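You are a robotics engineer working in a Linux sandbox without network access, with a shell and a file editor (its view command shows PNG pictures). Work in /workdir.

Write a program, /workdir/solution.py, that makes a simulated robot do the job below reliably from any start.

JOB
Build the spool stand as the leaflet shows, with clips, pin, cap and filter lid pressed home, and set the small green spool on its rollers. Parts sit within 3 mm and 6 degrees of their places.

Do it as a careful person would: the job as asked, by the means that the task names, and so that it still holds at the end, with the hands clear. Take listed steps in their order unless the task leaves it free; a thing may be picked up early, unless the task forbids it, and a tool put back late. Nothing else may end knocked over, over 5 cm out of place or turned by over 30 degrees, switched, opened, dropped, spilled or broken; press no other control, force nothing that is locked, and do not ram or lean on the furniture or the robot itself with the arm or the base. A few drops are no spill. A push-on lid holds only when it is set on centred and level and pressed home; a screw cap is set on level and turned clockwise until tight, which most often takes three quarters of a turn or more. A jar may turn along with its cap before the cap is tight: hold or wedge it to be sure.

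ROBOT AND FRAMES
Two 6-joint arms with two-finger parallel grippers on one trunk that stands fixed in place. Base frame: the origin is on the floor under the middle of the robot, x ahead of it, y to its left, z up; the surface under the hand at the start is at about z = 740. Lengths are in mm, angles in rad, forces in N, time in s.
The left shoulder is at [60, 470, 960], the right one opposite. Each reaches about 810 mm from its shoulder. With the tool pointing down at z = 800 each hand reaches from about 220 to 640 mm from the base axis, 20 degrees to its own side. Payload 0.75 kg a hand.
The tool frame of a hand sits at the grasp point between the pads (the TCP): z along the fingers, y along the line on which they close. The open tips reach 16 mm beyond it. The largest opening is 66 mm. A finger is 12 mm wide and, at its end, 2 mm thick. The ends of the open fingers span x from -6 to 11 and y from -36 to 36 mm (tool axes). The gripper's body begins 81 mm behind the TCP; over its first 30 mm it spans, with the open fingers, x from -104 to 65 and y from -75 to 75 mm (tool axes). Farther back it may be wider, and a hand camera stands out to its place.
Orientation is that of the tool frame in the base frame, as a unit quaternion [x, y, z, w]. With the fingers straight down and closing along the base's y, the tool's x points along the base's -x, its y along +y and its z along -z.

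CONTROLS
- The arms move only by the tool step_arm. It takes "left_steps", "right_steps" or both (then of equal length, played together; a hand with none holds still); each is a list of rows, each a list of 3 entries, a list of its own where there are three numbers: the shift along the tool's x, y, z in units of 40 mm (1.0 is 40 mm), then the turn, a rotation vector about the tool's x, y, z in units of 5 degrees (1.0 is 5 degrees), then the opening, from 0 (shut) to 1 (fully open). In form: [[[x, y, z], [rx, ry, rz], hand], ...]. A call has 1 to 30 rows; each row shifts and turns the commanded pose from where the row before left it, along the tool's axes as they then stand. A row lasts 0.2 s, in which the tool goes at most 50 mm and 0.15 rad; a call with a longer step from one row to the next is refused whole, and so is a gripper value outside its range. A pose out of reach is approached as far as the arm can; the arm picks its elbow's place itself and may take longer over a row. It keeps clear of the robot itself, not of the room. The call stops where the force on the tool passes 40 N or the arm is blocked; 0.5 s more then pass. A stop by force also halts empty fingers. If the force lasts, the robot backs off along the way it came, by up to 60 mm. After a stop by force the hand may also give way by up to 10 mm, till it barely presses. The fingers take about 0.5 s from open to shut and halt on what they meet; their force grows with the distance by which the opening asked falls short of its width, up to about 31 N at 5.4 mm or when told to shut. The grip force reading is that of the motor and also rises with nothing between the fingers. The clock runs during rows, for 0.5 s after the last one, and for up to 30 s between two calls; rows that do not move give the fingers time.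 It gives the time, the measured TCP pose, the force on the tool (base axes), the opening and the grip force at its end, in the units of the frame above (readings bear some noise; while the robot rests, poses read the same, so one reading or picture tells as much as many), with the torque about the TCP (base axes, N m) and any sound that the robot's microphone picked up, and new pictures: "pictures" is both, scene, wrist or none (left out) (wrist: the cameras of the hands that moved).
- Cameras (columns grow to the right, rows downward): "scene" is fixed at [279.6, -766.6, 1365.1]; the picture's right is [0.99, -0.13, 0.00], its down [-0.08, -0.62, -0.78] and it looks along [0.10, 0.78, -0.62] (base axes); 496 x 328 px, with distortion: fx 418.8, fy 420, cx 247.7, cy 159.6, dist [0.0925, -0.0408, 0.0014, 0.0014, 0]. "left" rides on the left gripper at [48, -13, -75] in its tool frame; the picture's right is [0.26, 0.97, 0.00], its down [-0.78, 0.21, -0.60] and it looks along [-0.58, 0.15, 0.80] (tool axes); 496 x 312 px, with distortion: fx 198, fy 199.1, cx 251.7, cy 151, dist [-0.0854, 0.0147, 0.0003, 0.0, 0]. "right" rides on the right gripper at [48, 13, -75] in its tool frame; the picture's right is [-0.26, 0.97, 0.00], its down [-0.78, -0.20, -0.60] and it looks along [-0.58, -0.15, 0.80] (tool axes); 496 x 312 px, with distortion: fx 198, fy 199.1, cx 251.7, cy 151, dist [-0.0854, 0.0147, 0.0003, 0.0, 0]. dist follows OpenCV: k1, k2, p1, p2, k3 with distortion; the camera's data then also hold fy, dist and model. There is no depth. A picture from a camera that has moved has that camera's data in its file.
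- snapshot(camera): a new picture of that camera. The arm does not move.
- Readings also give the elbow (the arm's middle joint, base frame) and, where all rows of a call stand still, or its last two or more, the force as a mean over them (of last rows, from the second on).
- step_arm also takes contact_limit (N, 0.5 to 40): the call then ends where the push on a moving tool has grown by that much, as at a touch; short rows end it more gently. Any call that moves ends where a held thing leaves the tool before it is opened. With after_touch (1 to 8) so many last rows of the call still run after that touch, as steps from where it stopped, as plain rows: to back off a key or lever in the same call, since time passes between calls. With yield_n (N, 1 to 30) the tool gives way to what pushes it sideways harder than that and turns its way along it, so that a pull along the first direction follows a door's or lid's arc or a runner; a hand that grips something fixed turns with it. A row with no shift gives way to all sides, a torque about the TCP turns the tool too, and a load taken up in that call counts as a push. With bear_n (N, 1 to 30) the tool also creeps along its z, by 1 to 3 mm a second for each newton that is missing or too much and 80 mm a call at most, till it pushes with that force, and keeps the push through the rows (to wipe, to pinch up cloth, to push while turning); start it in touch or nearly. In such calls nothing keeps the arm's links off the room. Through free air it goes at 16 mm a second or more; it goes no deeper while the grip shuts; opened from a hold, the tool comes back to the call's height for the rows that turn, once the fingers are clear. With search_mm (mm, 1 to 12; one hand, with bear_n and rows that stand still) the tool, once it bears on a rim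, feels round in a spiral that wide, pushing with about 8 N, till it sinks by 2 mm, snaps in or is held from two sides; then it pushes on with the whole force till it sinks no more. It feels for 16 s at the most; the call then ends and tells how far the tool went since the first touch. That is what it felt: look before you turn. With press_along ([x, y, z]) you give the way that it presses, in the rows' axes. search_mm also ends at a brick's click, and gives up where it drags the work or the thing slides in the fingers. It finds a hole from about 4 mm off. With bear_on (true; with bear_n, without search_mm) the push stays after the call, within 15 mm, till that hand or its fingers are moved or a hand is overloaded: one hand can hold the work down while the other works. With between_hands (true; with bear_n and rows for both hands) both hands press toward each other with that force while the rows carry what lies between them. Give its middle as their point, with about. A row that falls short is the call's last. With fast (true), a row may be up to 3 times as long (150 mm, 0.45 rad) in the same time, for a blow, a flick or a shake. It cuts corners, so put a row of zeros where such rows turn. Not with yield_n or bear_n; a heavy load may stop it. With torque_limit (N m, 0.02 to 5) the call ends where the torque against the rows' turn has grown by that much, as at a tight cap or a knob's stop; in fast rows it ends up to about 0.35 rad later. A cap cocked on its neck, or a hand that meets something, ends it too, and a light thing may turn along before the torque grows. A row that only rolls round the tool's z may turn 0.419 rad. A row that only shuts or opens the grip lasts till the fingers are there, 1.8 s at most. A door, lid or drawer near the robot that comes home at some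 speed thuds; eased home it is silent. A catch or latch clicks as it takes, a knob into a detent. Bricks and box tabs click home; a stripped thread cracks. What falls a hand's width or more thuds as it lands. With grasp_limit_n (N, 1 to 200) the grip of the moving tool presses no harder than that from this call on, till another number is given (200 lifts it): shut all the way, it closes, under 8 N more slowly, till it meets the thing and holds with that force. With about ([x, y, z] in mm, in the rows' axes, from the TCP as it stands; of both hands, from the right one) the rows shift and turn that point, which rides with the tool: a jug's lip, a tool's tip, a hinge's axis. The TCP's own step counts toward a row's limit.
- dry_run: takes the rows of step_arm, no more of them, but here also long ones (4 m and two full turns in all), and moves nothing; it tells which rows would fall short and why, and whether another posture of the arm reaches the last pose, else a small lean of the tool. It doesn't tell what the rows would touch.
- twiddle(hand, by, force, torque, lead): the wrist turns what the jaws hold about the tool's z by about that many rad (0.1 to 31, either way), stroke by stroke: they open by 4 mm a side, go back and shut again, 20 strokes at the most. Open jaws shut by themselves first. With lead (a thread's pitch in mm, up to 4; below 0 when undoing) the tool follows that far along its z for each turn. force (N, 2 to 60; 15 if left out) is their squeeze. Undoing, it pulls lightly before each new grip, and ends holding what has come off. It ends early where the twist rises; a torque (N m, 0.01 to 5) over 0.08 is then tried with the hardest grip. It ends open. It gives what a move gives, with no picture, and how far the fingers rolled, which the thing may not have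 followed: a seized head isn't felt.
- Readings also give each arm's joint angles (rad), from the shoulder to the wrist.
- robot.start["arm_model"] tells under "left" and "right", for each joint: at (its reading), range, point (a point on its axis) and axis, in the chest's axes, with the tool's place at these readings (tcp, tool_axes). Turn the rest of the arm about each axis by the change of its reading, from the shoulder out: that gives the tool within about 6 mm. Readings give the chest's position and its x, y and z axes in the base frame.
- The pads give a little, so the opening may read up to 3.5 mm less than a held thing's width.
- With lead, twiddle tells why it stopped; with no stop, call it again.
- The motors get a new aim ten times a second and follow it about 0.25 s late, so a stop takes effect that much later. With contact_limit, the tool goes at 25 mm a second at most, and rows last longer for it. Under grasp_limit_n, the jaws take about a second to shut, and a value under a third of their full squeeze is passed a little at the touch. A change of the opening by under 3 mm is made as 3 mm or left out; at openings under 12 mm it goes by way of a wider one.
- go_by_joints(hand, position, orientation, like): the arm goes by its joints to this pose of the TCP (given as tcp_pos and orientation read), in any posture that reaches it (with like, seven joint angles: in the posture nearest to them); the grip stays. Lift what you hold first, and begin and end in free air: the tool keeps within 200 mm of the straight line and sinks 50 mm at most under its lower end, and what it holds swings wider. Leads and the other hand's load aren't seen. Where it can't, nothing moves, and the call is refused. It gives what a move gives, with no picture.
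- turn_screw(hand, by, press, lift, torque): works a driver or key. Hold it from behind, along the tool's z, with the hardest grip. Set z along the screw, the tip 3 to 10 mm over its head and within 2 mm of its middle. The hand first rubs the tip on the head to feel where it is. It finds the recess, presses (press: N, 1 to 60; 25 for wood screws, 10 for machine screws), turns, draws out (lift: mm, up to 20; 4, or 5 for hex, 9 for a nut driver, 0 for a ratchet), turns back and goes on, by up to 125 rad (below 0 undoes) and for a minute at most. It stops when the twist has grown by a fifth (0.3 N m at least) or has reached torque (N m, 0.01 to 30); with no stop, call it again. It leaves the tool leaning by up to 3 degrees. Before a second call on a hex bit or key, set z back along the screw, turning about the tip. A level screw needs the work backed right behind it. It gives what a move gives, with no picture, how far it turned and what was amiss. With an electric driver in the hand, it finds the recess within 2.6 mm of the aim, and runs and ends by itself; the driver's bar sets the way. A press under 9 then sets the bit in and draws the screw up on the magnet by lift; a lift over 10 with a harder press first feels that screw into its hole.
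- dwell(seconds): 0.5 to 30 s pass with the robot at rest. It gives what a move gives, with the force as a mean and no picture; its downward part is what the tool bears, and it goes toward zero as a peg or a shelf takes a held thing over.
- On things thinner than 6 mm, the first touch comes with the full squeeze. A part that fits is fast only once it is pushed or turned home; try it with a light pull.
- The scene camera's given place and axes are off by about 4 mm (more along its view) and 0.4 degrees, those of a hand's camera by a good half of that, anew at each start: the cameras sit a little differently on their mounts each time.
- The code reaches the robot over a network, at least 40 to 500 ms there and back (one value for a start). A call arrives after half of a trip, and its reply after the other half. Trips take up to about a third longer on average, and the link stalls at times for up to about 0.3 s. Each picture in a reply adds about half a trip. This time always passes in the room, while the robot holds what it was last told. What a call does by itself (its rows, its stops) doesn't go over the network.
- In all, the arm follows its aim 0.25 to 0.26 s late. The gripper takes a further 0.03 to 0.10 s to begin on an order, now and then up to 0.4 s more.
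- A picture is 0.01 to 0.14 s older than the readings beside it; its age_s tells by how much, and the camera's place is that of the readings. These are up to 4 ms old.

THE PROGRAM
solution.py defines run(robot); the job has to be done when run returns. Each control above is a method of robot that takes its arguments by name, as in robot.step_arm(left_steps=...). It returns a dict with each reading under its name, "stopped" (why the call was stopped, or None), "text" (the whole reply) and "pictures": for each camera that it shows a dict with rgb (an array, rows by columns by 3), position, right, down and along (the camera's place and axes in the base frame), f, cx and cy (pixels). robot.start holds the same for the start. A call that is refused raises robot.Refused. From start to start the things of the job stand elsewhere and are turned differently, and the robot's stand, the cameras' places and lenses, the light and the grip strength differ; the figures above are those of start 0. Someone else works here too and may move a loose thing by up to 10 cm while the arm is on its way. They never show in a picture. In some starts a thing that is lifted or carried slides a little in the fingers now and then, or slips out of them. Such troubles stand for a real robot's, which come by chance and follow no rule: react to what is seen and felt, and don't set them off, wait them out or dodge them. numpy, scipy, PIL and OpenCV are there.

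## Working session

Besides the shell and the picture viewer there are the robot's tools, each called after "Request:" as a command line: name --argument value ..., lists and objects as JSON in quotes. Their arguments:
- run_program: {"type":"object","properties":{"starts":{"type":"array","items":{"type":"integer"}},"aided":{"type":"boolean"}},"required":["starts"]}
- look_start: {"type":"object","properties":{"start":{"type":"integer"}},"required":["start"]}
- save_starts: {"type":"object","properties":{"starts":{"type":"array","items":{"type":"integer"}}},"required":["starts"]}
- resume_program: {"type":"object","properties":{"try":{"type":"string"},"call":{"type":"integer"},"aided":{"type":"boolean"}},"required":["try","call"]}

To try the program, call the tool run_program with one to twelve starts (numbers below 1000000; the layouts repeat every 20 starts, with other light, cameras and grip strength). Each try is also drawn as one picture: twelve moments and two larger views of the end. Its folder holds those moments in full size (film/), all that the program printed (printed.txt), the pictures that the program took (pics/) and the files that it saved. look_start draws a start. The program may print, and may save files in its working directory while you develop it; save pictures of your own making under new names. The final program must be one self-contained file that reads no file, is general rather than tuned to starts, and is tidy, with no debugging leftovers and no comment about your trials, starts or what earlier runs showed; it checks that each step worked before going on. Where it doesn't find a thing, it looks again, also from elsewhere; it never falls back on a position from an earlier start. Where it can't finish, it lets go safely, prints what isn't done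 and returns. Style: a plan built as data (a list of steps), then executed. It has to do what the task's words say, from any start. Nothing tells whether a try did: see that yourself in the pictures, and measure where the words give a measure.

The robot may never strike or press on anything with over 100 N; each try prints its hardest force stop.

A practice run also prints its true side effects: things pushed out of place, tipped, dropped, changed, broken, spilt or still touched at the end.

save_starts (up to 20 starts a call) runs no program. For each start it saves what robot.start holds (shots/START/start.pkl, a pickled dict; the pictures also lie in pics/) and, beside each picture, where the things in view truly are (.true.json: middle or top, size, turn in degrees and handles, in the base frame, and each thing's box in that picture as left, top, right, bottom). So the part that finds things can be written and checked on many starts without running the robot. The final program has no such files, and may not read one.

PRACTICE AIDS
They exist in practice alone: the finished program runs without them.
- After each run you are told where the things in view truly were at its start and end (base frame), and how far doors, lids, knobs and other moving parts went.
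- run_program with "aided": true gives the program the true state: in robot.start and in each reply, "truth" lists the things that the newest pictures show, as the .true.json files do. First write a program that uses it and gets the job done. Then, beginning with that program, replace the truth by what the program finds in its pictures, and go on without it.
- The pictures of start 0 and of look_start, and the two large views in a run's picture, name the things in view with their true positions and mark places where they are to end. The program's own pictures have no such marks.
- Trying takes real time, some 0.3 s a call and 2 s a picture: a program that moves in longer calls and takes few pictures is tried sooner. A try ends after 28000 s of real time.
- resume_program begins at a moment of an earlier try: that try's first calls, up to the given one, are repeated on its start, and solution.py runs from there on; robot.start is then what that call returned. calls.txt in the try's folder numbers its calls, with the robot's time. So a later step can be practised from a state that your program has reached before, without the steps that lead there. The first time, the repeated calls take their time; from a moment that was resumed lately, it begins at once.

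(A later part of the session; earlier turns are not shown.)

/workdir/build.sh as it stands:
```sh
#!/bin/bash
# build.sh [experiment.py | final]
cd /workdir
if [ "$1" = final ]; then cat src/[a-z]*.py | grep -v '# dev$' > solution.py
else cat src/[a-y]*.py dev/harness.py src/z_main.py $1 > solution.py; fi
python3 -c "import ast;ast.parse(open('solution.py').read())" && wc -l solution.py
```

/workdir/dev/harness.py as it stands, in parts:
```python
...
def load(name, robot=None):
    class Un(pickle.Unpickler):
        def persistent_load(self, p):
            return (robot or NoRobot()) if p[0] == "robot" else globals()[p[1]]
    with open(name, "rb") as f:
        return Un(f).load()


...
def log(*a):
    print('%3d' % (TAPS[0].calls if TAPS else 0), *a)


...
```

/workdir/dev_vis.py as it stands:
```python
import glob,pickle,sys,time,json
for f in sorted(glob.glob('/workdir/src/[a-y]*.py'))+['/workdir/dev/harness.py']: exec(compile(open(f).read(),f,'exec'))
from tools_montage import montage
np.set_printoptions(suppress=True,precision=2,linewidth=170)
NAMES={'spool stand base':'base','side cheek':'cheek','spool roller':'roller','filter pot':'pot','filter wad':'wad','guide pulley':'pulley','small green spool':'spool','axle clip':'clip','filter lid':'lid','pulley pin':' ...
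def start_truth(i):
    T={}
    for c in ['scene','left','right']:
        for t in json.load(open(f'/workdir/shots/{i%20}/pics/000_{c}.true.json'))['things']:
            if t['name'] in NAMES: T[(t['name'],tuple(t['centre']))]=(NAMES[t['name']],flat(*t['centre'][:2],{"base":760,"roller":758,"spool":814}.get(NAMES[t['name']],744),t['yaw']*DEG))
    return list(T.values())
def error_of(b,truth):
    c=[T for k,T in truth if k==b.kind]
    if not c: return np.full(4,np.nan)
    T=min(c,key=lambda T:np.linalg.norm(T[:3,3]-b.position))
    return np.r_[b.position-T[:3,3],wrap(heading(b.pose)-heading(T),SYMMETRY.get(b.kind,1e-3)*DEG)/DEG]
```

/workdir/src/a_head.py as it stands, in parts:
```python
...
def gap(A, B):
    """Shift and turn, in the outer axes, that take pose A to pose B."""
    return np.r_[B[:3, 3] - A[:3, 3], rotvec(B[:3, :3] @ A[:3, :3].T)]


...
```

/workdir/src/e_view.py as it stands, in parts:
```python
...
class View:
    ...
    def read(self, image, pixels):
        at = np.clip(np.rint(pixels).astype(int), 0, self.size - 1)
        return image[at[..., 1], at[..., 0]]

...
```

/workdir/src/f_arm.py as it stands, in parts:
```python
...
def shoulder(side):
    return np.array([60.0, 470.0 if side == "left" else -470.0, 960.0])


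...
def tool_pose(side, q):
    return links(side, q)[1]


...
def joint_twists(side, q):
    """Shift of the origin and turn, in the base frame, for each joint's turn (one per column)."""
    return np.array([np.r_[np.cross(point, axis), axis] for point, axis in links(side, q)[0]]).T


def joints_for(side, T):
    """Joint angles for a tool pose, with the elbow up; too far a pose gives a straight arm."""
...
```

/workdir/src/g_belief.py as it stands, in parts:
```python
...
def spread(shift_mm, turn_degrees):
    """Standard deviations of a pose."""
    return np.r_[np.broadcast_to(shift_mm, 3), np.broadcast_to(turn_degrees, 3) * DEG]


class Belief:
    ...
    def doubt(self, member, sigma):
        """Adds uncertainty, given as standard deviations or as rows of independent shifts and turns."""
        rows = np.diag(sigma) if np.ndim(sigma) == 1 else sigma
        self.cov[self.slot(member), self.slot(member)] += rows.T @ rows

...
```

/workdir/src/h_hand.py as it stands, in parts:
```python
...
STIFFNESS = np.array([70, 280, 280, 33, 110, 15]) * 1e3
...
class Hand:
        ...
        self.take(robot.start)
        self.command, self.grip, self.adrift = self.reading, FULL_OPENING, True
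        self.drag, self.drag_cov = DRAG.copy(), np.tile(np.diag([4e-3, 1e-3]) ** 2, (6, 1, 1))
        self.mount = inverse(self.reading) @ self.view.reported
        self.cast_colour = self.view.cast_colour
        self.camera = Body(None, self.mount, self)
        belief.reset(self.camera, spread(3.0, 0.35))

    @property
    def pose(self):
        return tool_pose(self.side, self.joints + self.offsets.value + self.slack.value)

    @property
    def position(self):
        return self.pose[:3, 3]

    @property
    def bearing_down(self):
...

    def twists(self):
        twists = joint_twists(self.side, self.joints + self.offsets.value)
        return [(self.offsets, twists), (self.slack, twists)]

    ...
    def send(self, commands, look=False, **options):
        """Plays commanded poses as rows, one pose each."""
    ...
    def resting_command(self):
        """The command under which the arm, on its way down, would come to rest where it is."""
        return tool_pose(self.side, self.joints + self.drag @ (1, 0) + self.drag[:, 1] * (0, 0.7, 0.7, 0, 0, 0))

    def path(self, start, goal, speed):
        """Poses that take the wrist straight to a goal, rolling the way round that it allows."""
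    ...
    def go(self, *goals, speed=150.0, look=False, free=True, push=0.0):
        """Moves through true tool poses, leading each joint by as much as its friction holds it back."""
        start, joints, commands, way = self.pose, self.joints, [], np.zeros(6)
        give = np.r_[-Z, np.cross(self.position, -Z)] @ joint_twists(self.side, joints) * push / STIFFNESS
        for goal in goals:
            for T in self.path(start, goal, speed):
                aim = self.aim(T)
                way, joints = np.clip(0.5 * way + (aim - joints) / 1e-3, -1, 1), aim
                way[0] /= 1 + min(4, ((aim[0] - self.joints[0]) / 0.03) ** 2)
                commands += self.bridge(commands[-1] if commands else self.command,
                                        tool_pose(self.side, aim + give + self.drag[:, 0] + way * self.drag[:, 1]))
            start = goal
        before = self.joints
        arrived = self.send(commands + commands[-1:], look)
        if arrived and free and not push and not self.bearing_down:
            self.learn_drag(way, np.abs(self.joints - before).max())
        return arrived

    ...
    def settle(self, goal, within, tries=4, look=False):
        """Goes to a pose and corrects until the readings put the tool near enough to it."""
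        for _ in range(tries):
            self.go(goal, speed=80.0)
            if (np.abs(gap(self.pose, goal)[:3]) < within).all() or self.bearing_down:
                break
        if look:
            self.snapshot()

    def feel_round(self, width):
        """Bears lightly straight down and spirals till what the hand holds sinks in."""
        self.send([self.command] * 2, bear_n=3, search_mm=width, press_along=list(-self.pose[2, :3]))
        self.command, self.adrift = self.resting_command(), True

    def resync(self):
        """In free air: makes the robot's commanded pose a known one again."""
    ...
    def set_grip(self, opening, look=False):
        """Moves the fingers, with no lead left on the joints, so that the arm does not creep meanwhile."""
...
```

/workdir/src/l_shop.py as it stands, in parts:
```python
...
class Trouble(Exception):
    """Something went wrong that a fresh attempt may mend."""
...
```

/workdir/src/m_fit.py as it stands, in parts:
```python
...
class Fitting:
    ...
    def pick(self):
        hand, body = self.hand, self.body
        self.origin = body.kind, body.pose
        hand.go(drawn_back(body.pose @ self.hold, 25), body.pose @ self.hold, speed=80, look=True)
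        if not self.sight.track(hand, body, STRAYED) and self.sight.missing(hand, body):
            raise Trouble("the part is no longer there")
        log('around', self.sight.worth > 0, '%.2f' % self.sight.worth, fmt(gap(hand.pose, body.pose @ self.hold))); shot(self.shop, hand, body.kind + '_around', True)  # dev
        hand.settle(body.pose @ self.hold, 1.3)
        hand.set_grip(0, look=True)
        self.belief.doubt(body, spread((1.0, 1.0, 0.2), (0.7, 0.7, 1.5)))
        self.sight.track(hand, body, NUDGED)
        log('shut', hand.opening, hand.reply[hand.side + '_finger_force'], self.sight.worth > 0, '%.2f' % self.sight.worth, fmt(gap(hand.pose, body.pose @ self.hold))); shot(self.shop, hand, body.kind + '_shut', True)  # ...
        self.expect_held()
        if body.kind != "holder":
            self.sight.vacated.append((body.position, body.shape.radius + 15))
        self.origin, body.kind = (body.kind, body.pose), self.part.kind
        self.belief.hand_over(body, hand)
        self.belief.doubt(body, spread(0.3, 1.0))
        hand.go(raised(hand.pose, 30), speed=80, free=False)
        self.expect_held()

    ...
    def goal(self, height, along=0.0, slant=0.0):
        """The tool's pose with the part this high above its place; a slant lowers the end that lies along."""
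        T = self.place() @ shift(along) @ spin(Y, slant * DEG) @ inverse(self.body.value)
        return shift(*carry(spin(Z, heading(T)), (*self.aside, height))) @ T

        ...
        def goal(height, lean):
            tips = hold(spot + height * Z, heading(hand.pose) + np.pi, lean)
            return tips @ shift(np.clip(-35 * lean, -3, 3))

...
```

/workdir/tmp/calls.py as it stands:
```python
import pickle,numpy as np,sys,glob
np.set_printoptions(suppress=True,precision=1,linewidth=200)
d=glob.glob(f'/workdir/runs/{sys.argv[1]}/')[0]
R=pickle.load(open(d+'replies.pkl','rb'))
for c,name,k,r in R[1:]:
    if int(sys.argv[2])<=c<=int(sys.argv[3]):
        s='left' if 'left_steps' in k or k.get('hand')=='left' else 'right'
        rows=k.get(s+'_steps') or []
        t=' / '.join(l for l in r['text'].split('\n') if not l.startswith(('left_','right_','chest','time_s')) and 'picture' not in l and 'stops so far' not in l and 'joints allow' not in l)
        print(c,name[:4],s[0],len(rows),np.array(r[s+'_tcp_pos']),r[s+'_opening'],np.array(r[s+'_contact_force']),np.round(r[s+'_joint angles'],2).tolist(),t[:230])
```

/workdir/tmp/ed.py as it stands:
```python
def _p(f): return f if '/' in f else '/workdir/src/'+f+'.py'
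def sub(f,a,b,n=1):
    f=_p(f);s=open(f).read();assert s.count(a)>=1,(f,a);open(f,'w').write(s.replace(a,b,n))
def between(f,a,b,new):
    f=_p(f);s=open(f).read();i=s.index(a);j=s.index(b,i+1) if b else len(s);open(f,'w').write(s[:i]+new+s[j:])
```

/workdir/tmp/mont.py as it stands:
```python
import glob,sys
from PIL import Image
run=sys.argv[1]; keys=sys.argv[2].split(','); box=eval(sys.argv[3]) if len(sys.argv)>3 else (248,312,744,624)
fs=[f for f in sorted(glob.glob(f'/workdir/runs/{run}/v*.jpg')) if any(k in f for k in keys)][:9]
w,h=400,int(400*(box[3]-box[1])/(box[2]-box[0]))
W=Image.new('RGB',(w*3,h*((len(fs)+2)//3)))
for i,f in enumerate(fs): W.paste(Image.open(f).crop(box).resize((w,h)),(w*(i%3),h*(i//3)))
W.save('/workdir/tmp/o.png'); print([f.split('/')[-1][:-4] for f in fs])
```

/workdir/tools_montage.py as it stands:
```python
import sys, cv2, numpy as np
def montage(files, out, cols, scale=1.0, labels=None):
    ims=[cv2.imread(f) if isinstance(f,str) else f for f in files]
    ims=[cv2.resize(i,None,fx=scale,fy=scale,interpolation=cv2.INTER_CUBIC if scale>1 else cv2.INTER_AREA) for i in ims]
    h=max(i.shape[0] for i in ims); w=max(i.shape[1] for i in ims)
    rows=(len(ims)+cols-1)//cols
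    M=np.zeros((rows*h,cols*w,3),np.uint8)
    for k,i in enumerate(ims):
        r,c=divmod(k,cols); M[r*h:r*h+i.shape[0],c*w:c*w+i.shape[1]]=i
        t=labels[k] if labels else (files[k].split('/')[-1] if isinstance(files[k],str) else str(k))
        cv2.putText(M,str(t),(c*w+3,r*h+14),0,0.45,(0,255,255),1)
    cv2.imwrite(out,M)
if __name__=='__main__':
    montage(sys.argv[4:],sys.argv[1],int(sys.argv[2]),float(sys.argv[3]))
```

View /workdir/tmp/o.png

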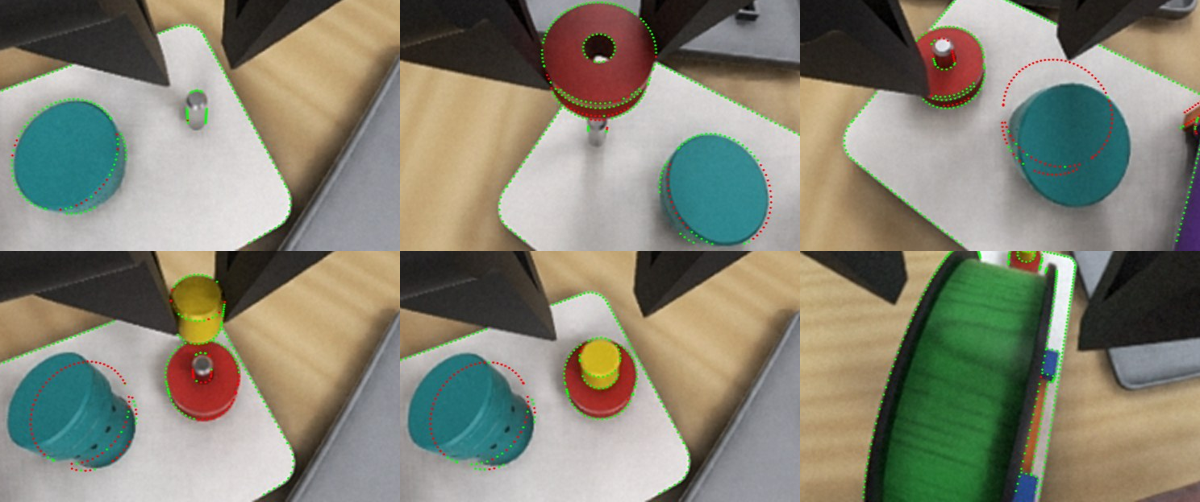

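```bash
cd /workdir && cat > tmp/fs.py <<'EOF'
exec(open('dev_vis.py').read())
rows=[]
for d in sorted(glob.glob('runs/03[6-8]*')+glob.glob('runs/045*')):
    L=pickle.load(open(d+'/log.pkl','rb')); R={c:(n,k,r) for c,n,k,r in pickle.load(open(d+'/replies.pkl','rb'))[1:]}
    for i,e in enumerate(L):
        if 'search_mm' in e['options']:
            s=e['side']
            def info(e):
                q=joints_for(s,e['reading']); tw=joint_twists(s,q); p=e['reading'][:3,3]
                F=e['force']; M=e['torque']*1000
                tau=np.r_[F,M+np.cross(p,F)]@tw
                return q,joints_for(s,e['command'])-q,-tau/STIFFNESS
            q,_,est=info(e)
            # the following calls, until the next resync: believed lag minus lag told by the force
            errs=[]
            for f in L[i+1:i+5]:
                if f['call']!=e['call']+len(errs)+1 or 'search_mm' in f['options']: break
                q2,lag,est2=info(f); errs.append((est2-lag)[0]*1e3)
            qb,lagb,estb=info(L[i-1])
            rows.append((d[5:],e['call'],est[0]*1e3,(estb-lagb)[0]*1e3,errs,e['notes']))
E=np.array([(r[2],r[3],np.mean(r[4])) for r in rows if len(r[4])>1])
print(len(E),'std',E.std(0),'mean',E.mean(0),'corr',np.corrcoef(E.T)[0,2],'fit',np.polyfit(E[:,0],E[:,2],1),'res',(E[:,2]-np.polyval(np.polyfit(E[:,0],E[:,2],1),E[:,0])).std())
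print(np.histogram(np.abs(E[:,2]),[0,5,10,15,20,30,40,60,100])[0])
for r in sorted(rows,key=lambda r:-abs(np.mean(r[4] or [0])))[:8]: print(r[0],r[1],'%.0f %.0f'%r[2:4],np.round(r[4]),r[5][35:260])
EOF
python3 tmp/fs.py
```

```text
88 std [4.44 4.68 7.81] mean [0.86 0.02 1.31] corr 0.4004020922037038 fit [0.7 0.7] res 7.154887207506596
[71  8  4  0  3  2  0  0]
038_start406 292 9 -5 [42. 35. 29. 31.]  touch: [-2.0, 0.1, 0.1]
045_start423 273 5 9 [38. 34. 29. 28.]  touch: [-0.4, 0.7, -0.5]
037_start102 416 13 3 [40. 26. 26. 23.]  touch: [-2.2, 0.4, -2.3]
045_start419 243 2 7 [24. 27. 22. 23.]  touch: [-2.0, -0.8, -0.2]
038_start410 233 -1 -6 [-25. -18. -21. -24.]  touch: [1.5, -0.2, -5.1]
045_start413 253 11 -7 [16. 11. 15. 16.]  touch: [-0.7, -0.9, -0.5]
036_start87 231 5 -5 [17. 10. 16. 12.]  touch: [-1.3, -1.0, -5.7]
045_start421 230 8 4 [ 6. 22. 16. 10.]  touch: [1.0, 1.7, -4.3]
```

```bash
cd /workdir && cat >> tmp/fs.py <<'EOF'
import collections,re
G=collections.defaultdict(list)
for r in rows: G[re.sub(r'\[.*?\]|heard: \w+ /','',r[5]).replace('  ',' ')].append(np.mean(r[4] or [0]))
for k,v in G.items(): print(len(v),np.round(sorted(v)).astype(int) if len(v)<45 else np.std(v),k[:330])
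R={c:(n,k,r) for c,n,k,r in pickle.load(open('runs/045_start419/replies.pkl','rb'))[1:]}
print([l for l in R[243][2]['text'].split('\n') if not l.startswith(('left','chest'))], R[243][2]['time_s']-R[242][2]['time_s'])
EOF
python3 tmp/fs.py | tail -n +11
```

```text
71 2.98903778305894 the right tool went since the first touch: / stopped in row 2 (right hand): it sank and bears again, or is held from two sides; the commanded pose is now the measured one
46 10.325486936780042 the right tool went since the first touch: 
['time_s: 569.0', 'right_tcp_pos: [447.1, -38.1, 777.3]', 'right_orientation: [0.622, 0.783, 0.001, 0.017]', 'right_contact_force: [11.7, 6.8, 5.6]', 'right_mean force: [0.72, 0.28, 6.5]', 'right_torque: [0.1, 0.15, 0.09]', 'right_opening: 30.4', 'right_finger_force: 32.4', 'right_joint angles: [0.852, 1.051, 0.0, 0.792, -0.035, 1.293, 2.203]', 'right_elbow: [251.0, -252.0, 1057.1]', "right joints allow a turn about the tool's z of: [0.873, -5.236]", 'the right tool went since the first touch: [-2.0, -0.8, -0.2]'] 18.899999999999977
```

```bash
cd /workdir && cat > tmp/fs2.py <<'EOF'
exec(open('dev_vis.py').read())
A=[];B=[];P=[];M=[]
for d in sorted(glob.glob('runs/045*')):
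    L=pickle.load(open(d+'/log.pkl','rb')); R={c:(n,k,r) for c,n,k,r in pickle.load(open(d+'/replies.pkl','rb'))[1:]}
    def info(e):
        s=e['side'];q=joints_for(s,e['reading']); tw=joint_twists(s,q); p=e['reading'][:3,3]
        F=e['force']; tau=np.r_[F,e['torque']*1000+np.cross(p,F)]@tw
        return q,joints_for(s,e['command'])-q,-tau/STIFFNESS
    adrift=False
    for a,b in zip(L,L[1:]):
        if a['side']!=b['side'] or b['call']!=a['call']+1 or a['options'] or b['options'] or not(a['ok'] and b['ok']): continue
        qa,la,ea=info(a);qb,lb,eb=info(b)
        if np.abs(qa-qb).max()<0.08:
            A.append(lb-la);B.append(eb-ea);M.append([e['side']+'_mean force' in R[e['call']][2] for e in (a,b)])
            P.append(gap(b['command'],tool_pose(b['side'],qb+la+eb-ea))[:3])
A,B,P,M=map(np.array,(A,B,P,M))
print(len(A),M.mean(0))
for j in range(6):
    k=np.polyfit(A[:,j],B[:,j],1);print(j,'std lag %.1f slope %.2f res %.1f'%(A[:,j].std()*1e3,k[0],(B[:,j]-A[:,j]).std()*1e3))
print('pos err',P.std(0),P[M.all(1)].std(0),M.all(1).sum())
EOF
python3 tmp/fs2.py
```

```text
2087 [0.06 0.2 ]
0 std lag 6.3 slope 0.89 res 6.0
1 std lag 16.7 slope 0.42 res 13.2
2 std lag 11.7 slope 0.56 res 11.8
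3 std lag 4.0 slope 0.46 res 6.7
4 std lag 7.3 slope 0.51 res 21.5
5 std lag 6.4 slope 0.76 res 6.0
pos err [5.94 6.22 9.04] [nan nan nan] 0
numpy/_core/_methods.py:222: RuntimeWarning: Degrees of freedom <= 0 for slice
  ret = _var(a, axis=axis, dtype=dtype, out=out, ddof=ddof,
numpy/_core/_methods.py:180: RuntimeWarning: invalid value encountered in divide
  arrmean = um.true_divide(arrmean, div, out=arrmean,
numpy/_core/_methods.py:211: RuntimeWarning: invalid value encountered in divide
  ret = um.true_divide(
```

```bash
cd /workdir && cat > tmp/p1.py <<'EOF'
exec(open('tmp/ed.py').read())
between('h_hand', '    def resting_command(self):', '    def path(', '''    def resting_command(self, swing=0.0):
        """The command under which the arm, on its way down, would come to rest where it is; the first joint may lag."""
        return tool_pose(self.side, self.joints + self.drag[:, 0] + np.r_[swing, 0.7 * self.drag[1:3, 1], 0, 0, 0])

''')
between('h_hand', '    def feel_round(', '    def resync(', '''    def feel_round(self, width):
        """Bears lightly down and spirals till the load sinks in; the force then tells how far aside the command lies."""
        self.send([self.command] * 2, bear_n=3, search_mm=width, press_along=list(-self.pose[2, :3]))
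        self.send([self.command] * 6)
        twist = np.cross(self.position - shoulder(self.side), self.force)[2]
        self.command, self.adrift = self.resting_command(-twist / STIFFNESS[0]), True

''')
EOF
python3 tmp/p1.py; awk '/259 ==/{f=1} /270 ==/{f=0} f' runs/045_start416/printed.txt | cut -c1-170; awk '/ 49 ==/{f=1} / 81 ==/{f=0} f' runs/045_start416/printed.txt | cut -c1-130; python3 tmp/calls.py 045_start416 262 268 | cut -c1-100; for s in 412 415 422; do awk '/== spool/{f=1} f' runs/045_start$s/printed.txt | grep -E 'load|try 2.5|left|attempt' | cut -c1-100; done;  python3 tmp/mont.py 045_start416 v0262,v0263,v0264,v0265,v0266,v0267,v0268,v0269,v0270,v0271
```

```text
259 == cap on the pin right price 33 lean 10/10
262 hover True 0.87 [-0.1 0.2 0.0 | 0.1 0.0 2.2]
263 around True 0.93 [8.9 3.4 1.5 | 0.8 -1.5 -0.4]
265 shut 0.0 16.4 False 0.00 [3.6 5.0 1.1 | 0.4 -1.2 1.2]
268 forget cap [ 535.8 -310.1  742.9]
cap on the pin, attempt 1: the part is not in the fingers
269 found cap [ 551.4 -312.5  741.6] 0.93 0.85
270 found holder [ 527.7 -156.   744. ] 0.69 0.69
 49 == cheek in its slot left price 8 lean 2/0
 50 hover True 0.75 [0.6 -0.0 -0.1 | 0.2 -0.2 0.1]
 51 around True 0.86 [2.5 -2.2 0.3 | -0.4 0.0 -0.3]
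 54 shut 6.8 21.4 True 0.95 [0.2 -0.9 -0.0 | 0.8 0.4 -0.1]
 56 seat 0.98 [0.3 0.8 47.6 | -0.2 0.4 0.7]
 56 load 0.93 [0.3 1.1 0.1 | -1.0 -0.9 0.2]
 57 seat 0.98 [-4.8 1.6 22.7 | 2.1 4.4 -0.4]
 58 try 14.8 [-3.8 2.3 8.5 | 2.1 4.9 0.1] [ 1.5 -2.8  2. ] 
 60 try 2.5 [0.5 0.6 -0.8 | 0.4 0.5 -0.3] [ 10.4 -11.7   1.2] 
 63 left True 0.64 [-1.4 -0.4 3.3 | 0.4 -1.9 0.5] 
cheek in its slot, attempt 1: the part stands proud of its place
 64 == cheek in its slot left price 2 lean 2/0
 65 hover True 0.85 [1.6 -0.3 -4.7 | -0.2 1.2 -0.4]
 66 around True 0.94 [-0.3 -1.6 0.7 | -0.2 0.2 -0.3]
 71 shut 6.8 21.5 True 0.90 [0.7 0.4 1.1 | -1.5 0.4 -0.4]
 73 seat 0.97 [1.2 0.2 50.8 | -0.2 -0.1 -0.2]
 73 load 0.94 [-0.6 0.2 -1.2 | 0.6 -0.0 0.3]
 74 seat 0.98 [-3.9 0.7 22.5 | 1.9 4.7 0.2]
 75 try 14.8 [-3.9 2.5 11.3 | 2.3 4.7 -0.1] [ 2.7 -5.5  2.9] 
 77 try 9.3 [-0.5 0.6 4.9 | 2.6 5.2 0.1] [-11.4  14.3   4. ] 
 78 try 2.5 [-0.2 0.7 -1.2 | -0.0 0.1 0.1] [ 11.4 -14.1  -2.9] 
 81 left True 0.91 [0.6 0.7 -1.4 | 0.7 -0.8 0.0] 
262 step r 26 [ 532.9 -312.2  820. ] 37.8 [ 9.3  2.3 -2.9] [0.31, 0.56, 0.0, 1.6, 0.03, 0.78, 0.04] 
263 step r 5 [ 530.3 -313.8  761.1] 37.8 [-9.9 -3.4  8.6] [0.31, 0.69, 0.0, 1.58, 0.03, 0.72, 0.06] 
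264 step r 2 [ 534.5 -312.4  761.3] 37.8 [-8.2 -2.9 10.6] [0.31, 0.7, 0.0, 1.57, 0.04, 0.71, 0.06] 
265 step r 3 [ 535.7 -315.5  761.5] 0.0 [ 4.   1.  -0.9] [0.3, 0.7, 0.0, 1.57, 0.03, 0.72, 0.08] 
266 step r 2 [ 535.4 -315.5  761.5] 0.0 [ 1.3  0.6 -0.6] [0.3, 0.7, 0.0, 1.57, 0.03, 0.72, 0.08] 
267 step r 3 [ 534.9 -315.4  761.5] 28.1 [3.6 1.3 0. ] [0.31, 0.7, 0.0, 1.57, 0.03, 0.72, 0.08] 
268 step r 4 [ 531.4 -317.1  809.3] 28.1 [ 8.3  2.6 -4.1] [0.31, 0.59, 0.0, 1.59, 0.02, 0.8, 0.09] 
273 == spool on the rollers left price 3 lean 0/0
283 load 0.65 [1.4 -0.8 1.8 | 0.5 0.2 0.2]
292 try 2.5 [-1.1 -0.6 -0.7 | -0.5 0.1 0.0] [ 3.4 -5.1  3.2] 
295 left True 0.96 [-1.5 -2.5 0.1 | 0.0 0.2 -0.1] 
spool on the rollers, attempt 1: the part sits off its middle
296 == spool on the rollers left price 1 lean 0/0
305 load 0.94 [-1.2 -0.2 -0.6 | -0.1 -1.1 -0.2]
312 try 2.5 [0.5 -1.0 0.5 | -0.1 0.1 -0.0] [ 3.3 -6.   7.9] 
315 left True 0.98 [-1.3 -1.4 -0.1 | -0.2 0.2 0.0] 
283 == spool on the rollers left price 5 lean 10/5
294 load 0.75 [-0.9 -0.3 1.0 | -0.1 -0.3 -0.1]
303 try 2.5 [-0.6 -0.0 -0.3 | -0.1 0.2 -0.1] [ 2.3 -4.4  2.6] 
306 left True 0.97 [-1.0 -2.1 0.2 | -0.3 0.1 0.3] 
spool on the rollers, attempt 1: the part sits off its middle
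307 == spool on the rollers left price 6 lean 10/10
315 load 0.84 [-0.4 -0.3 0.3 | 0.2 -0.2 -0.2]
323 try 2.5 [-0.4 0.1 0.4 | -0.0 0.1 -0.1] [-5.8  8.9  1. ] 
326 left True 0.96 [-1.2 -0.3 -0.1 | -0.1 0.1 0.1] 
271 == spool on the rollers left price 3 lean 0/0
282 load 0.94 [0.7 -0.3 -0.2 | 0.0 1.4 -0.1]
292 try 2.5 [0.2 -1.5 2.4 | -0.5 0.0 0.3] [ 1.6 -5.9  5.3] 
295 left True 0.98 [-1.4 1.7 0.2 | 0.1 0.3 5.8] 
spool on the rollers, attempt 1: the part sits off its middle
296 == spool on the rollers left price 3 lean 0/0
307 load 1.00 [-1.5 -0.4 -1.1 | 0.2 0.1 0.0]
314 try 2.5 [-1.4 -1.0 -0.2 | -0.0 0.3 0.0] [ 0.8 -2.3  2.1] 
317 left True 0.99 [-1.3 0.4 -0.1 | -0.2 0.1 0.3] 
['v0262_cap_hover', 'v0263_cap_around', 'v0265_cap_shut', 'v0269_stock', 'v0270_stock', 'v0271_cap_hover']
```

View /workdir/tmp/o.png

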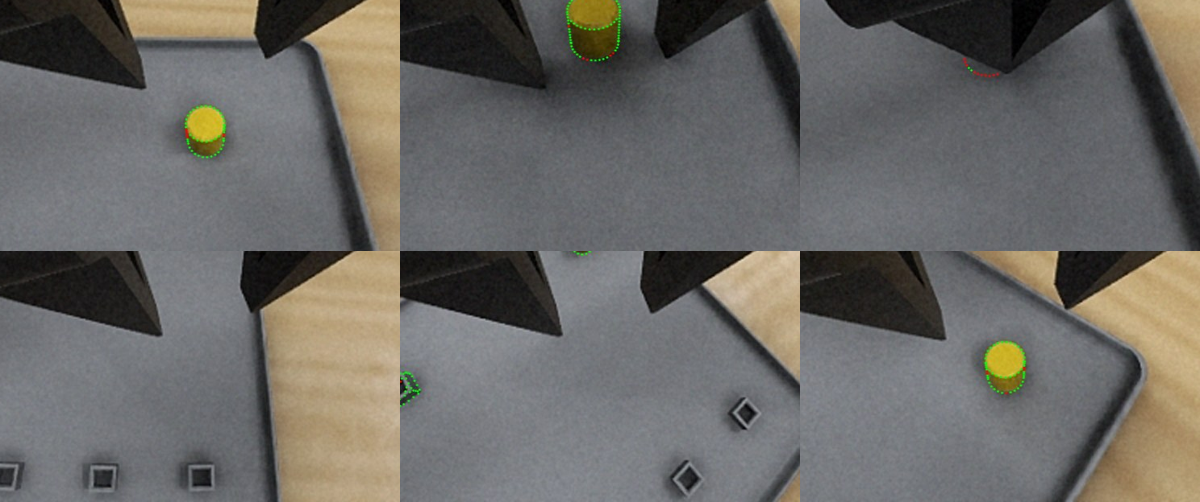

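```bash
cd /workdir && cat > tmp/p1.py <<'EOF'
exec(open('tmp/ed.py').read())
between('h_hand', '    @property\n    def bearing_down', '    def twists', '''    def held_up(self, goal):
        """Whether the tool bears on something above this pose."""
        return self.force[2] > 7 and self.position[2] > goal[2, 3] + 1

''')
sub('h_hand', 'not push and not self.bearing_down:', 'not push and not self.held_up(goals[-1]):')
sub('h_hand', '.all() or self.bearing_down:', '.all() or self.held_up(goal):')
sub('m_fit', '''        hand.set_grip(0, look=True)
        self.belief.doubt(body, spread((1.0''', '''        if np.linalg.norm(gap(hand.pose, body.pose @ self.hold)[:3]) > 6:
            raise Trouble("the fingers do not get round the part")
        hand.set_grip(0, look=True)
        self.belief.doubt(body, spread((1.0''')
EOF
python3 tmp/p1.py; grep -n bearing_down src/*; cat runs/03[6-8]*/printed.txt runs/045*/printed.txt | grep ' shut ' | python3 -c "
import sys,re,numpy as np
v=np.array([[float(x) for x in re.findall(r'-?[\d.]+',l.split('[')[1])[:3]] for l in sys.stdin]);n=np.linalg.norm(v,axis=1);print(len(n),np.histogram(n,[0,1,2,3,4,5,6,8,20])[0])"; ./build.sh
```

```text
731 [339 328  50   9   2   1   1   1]
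2313 solution.py
```

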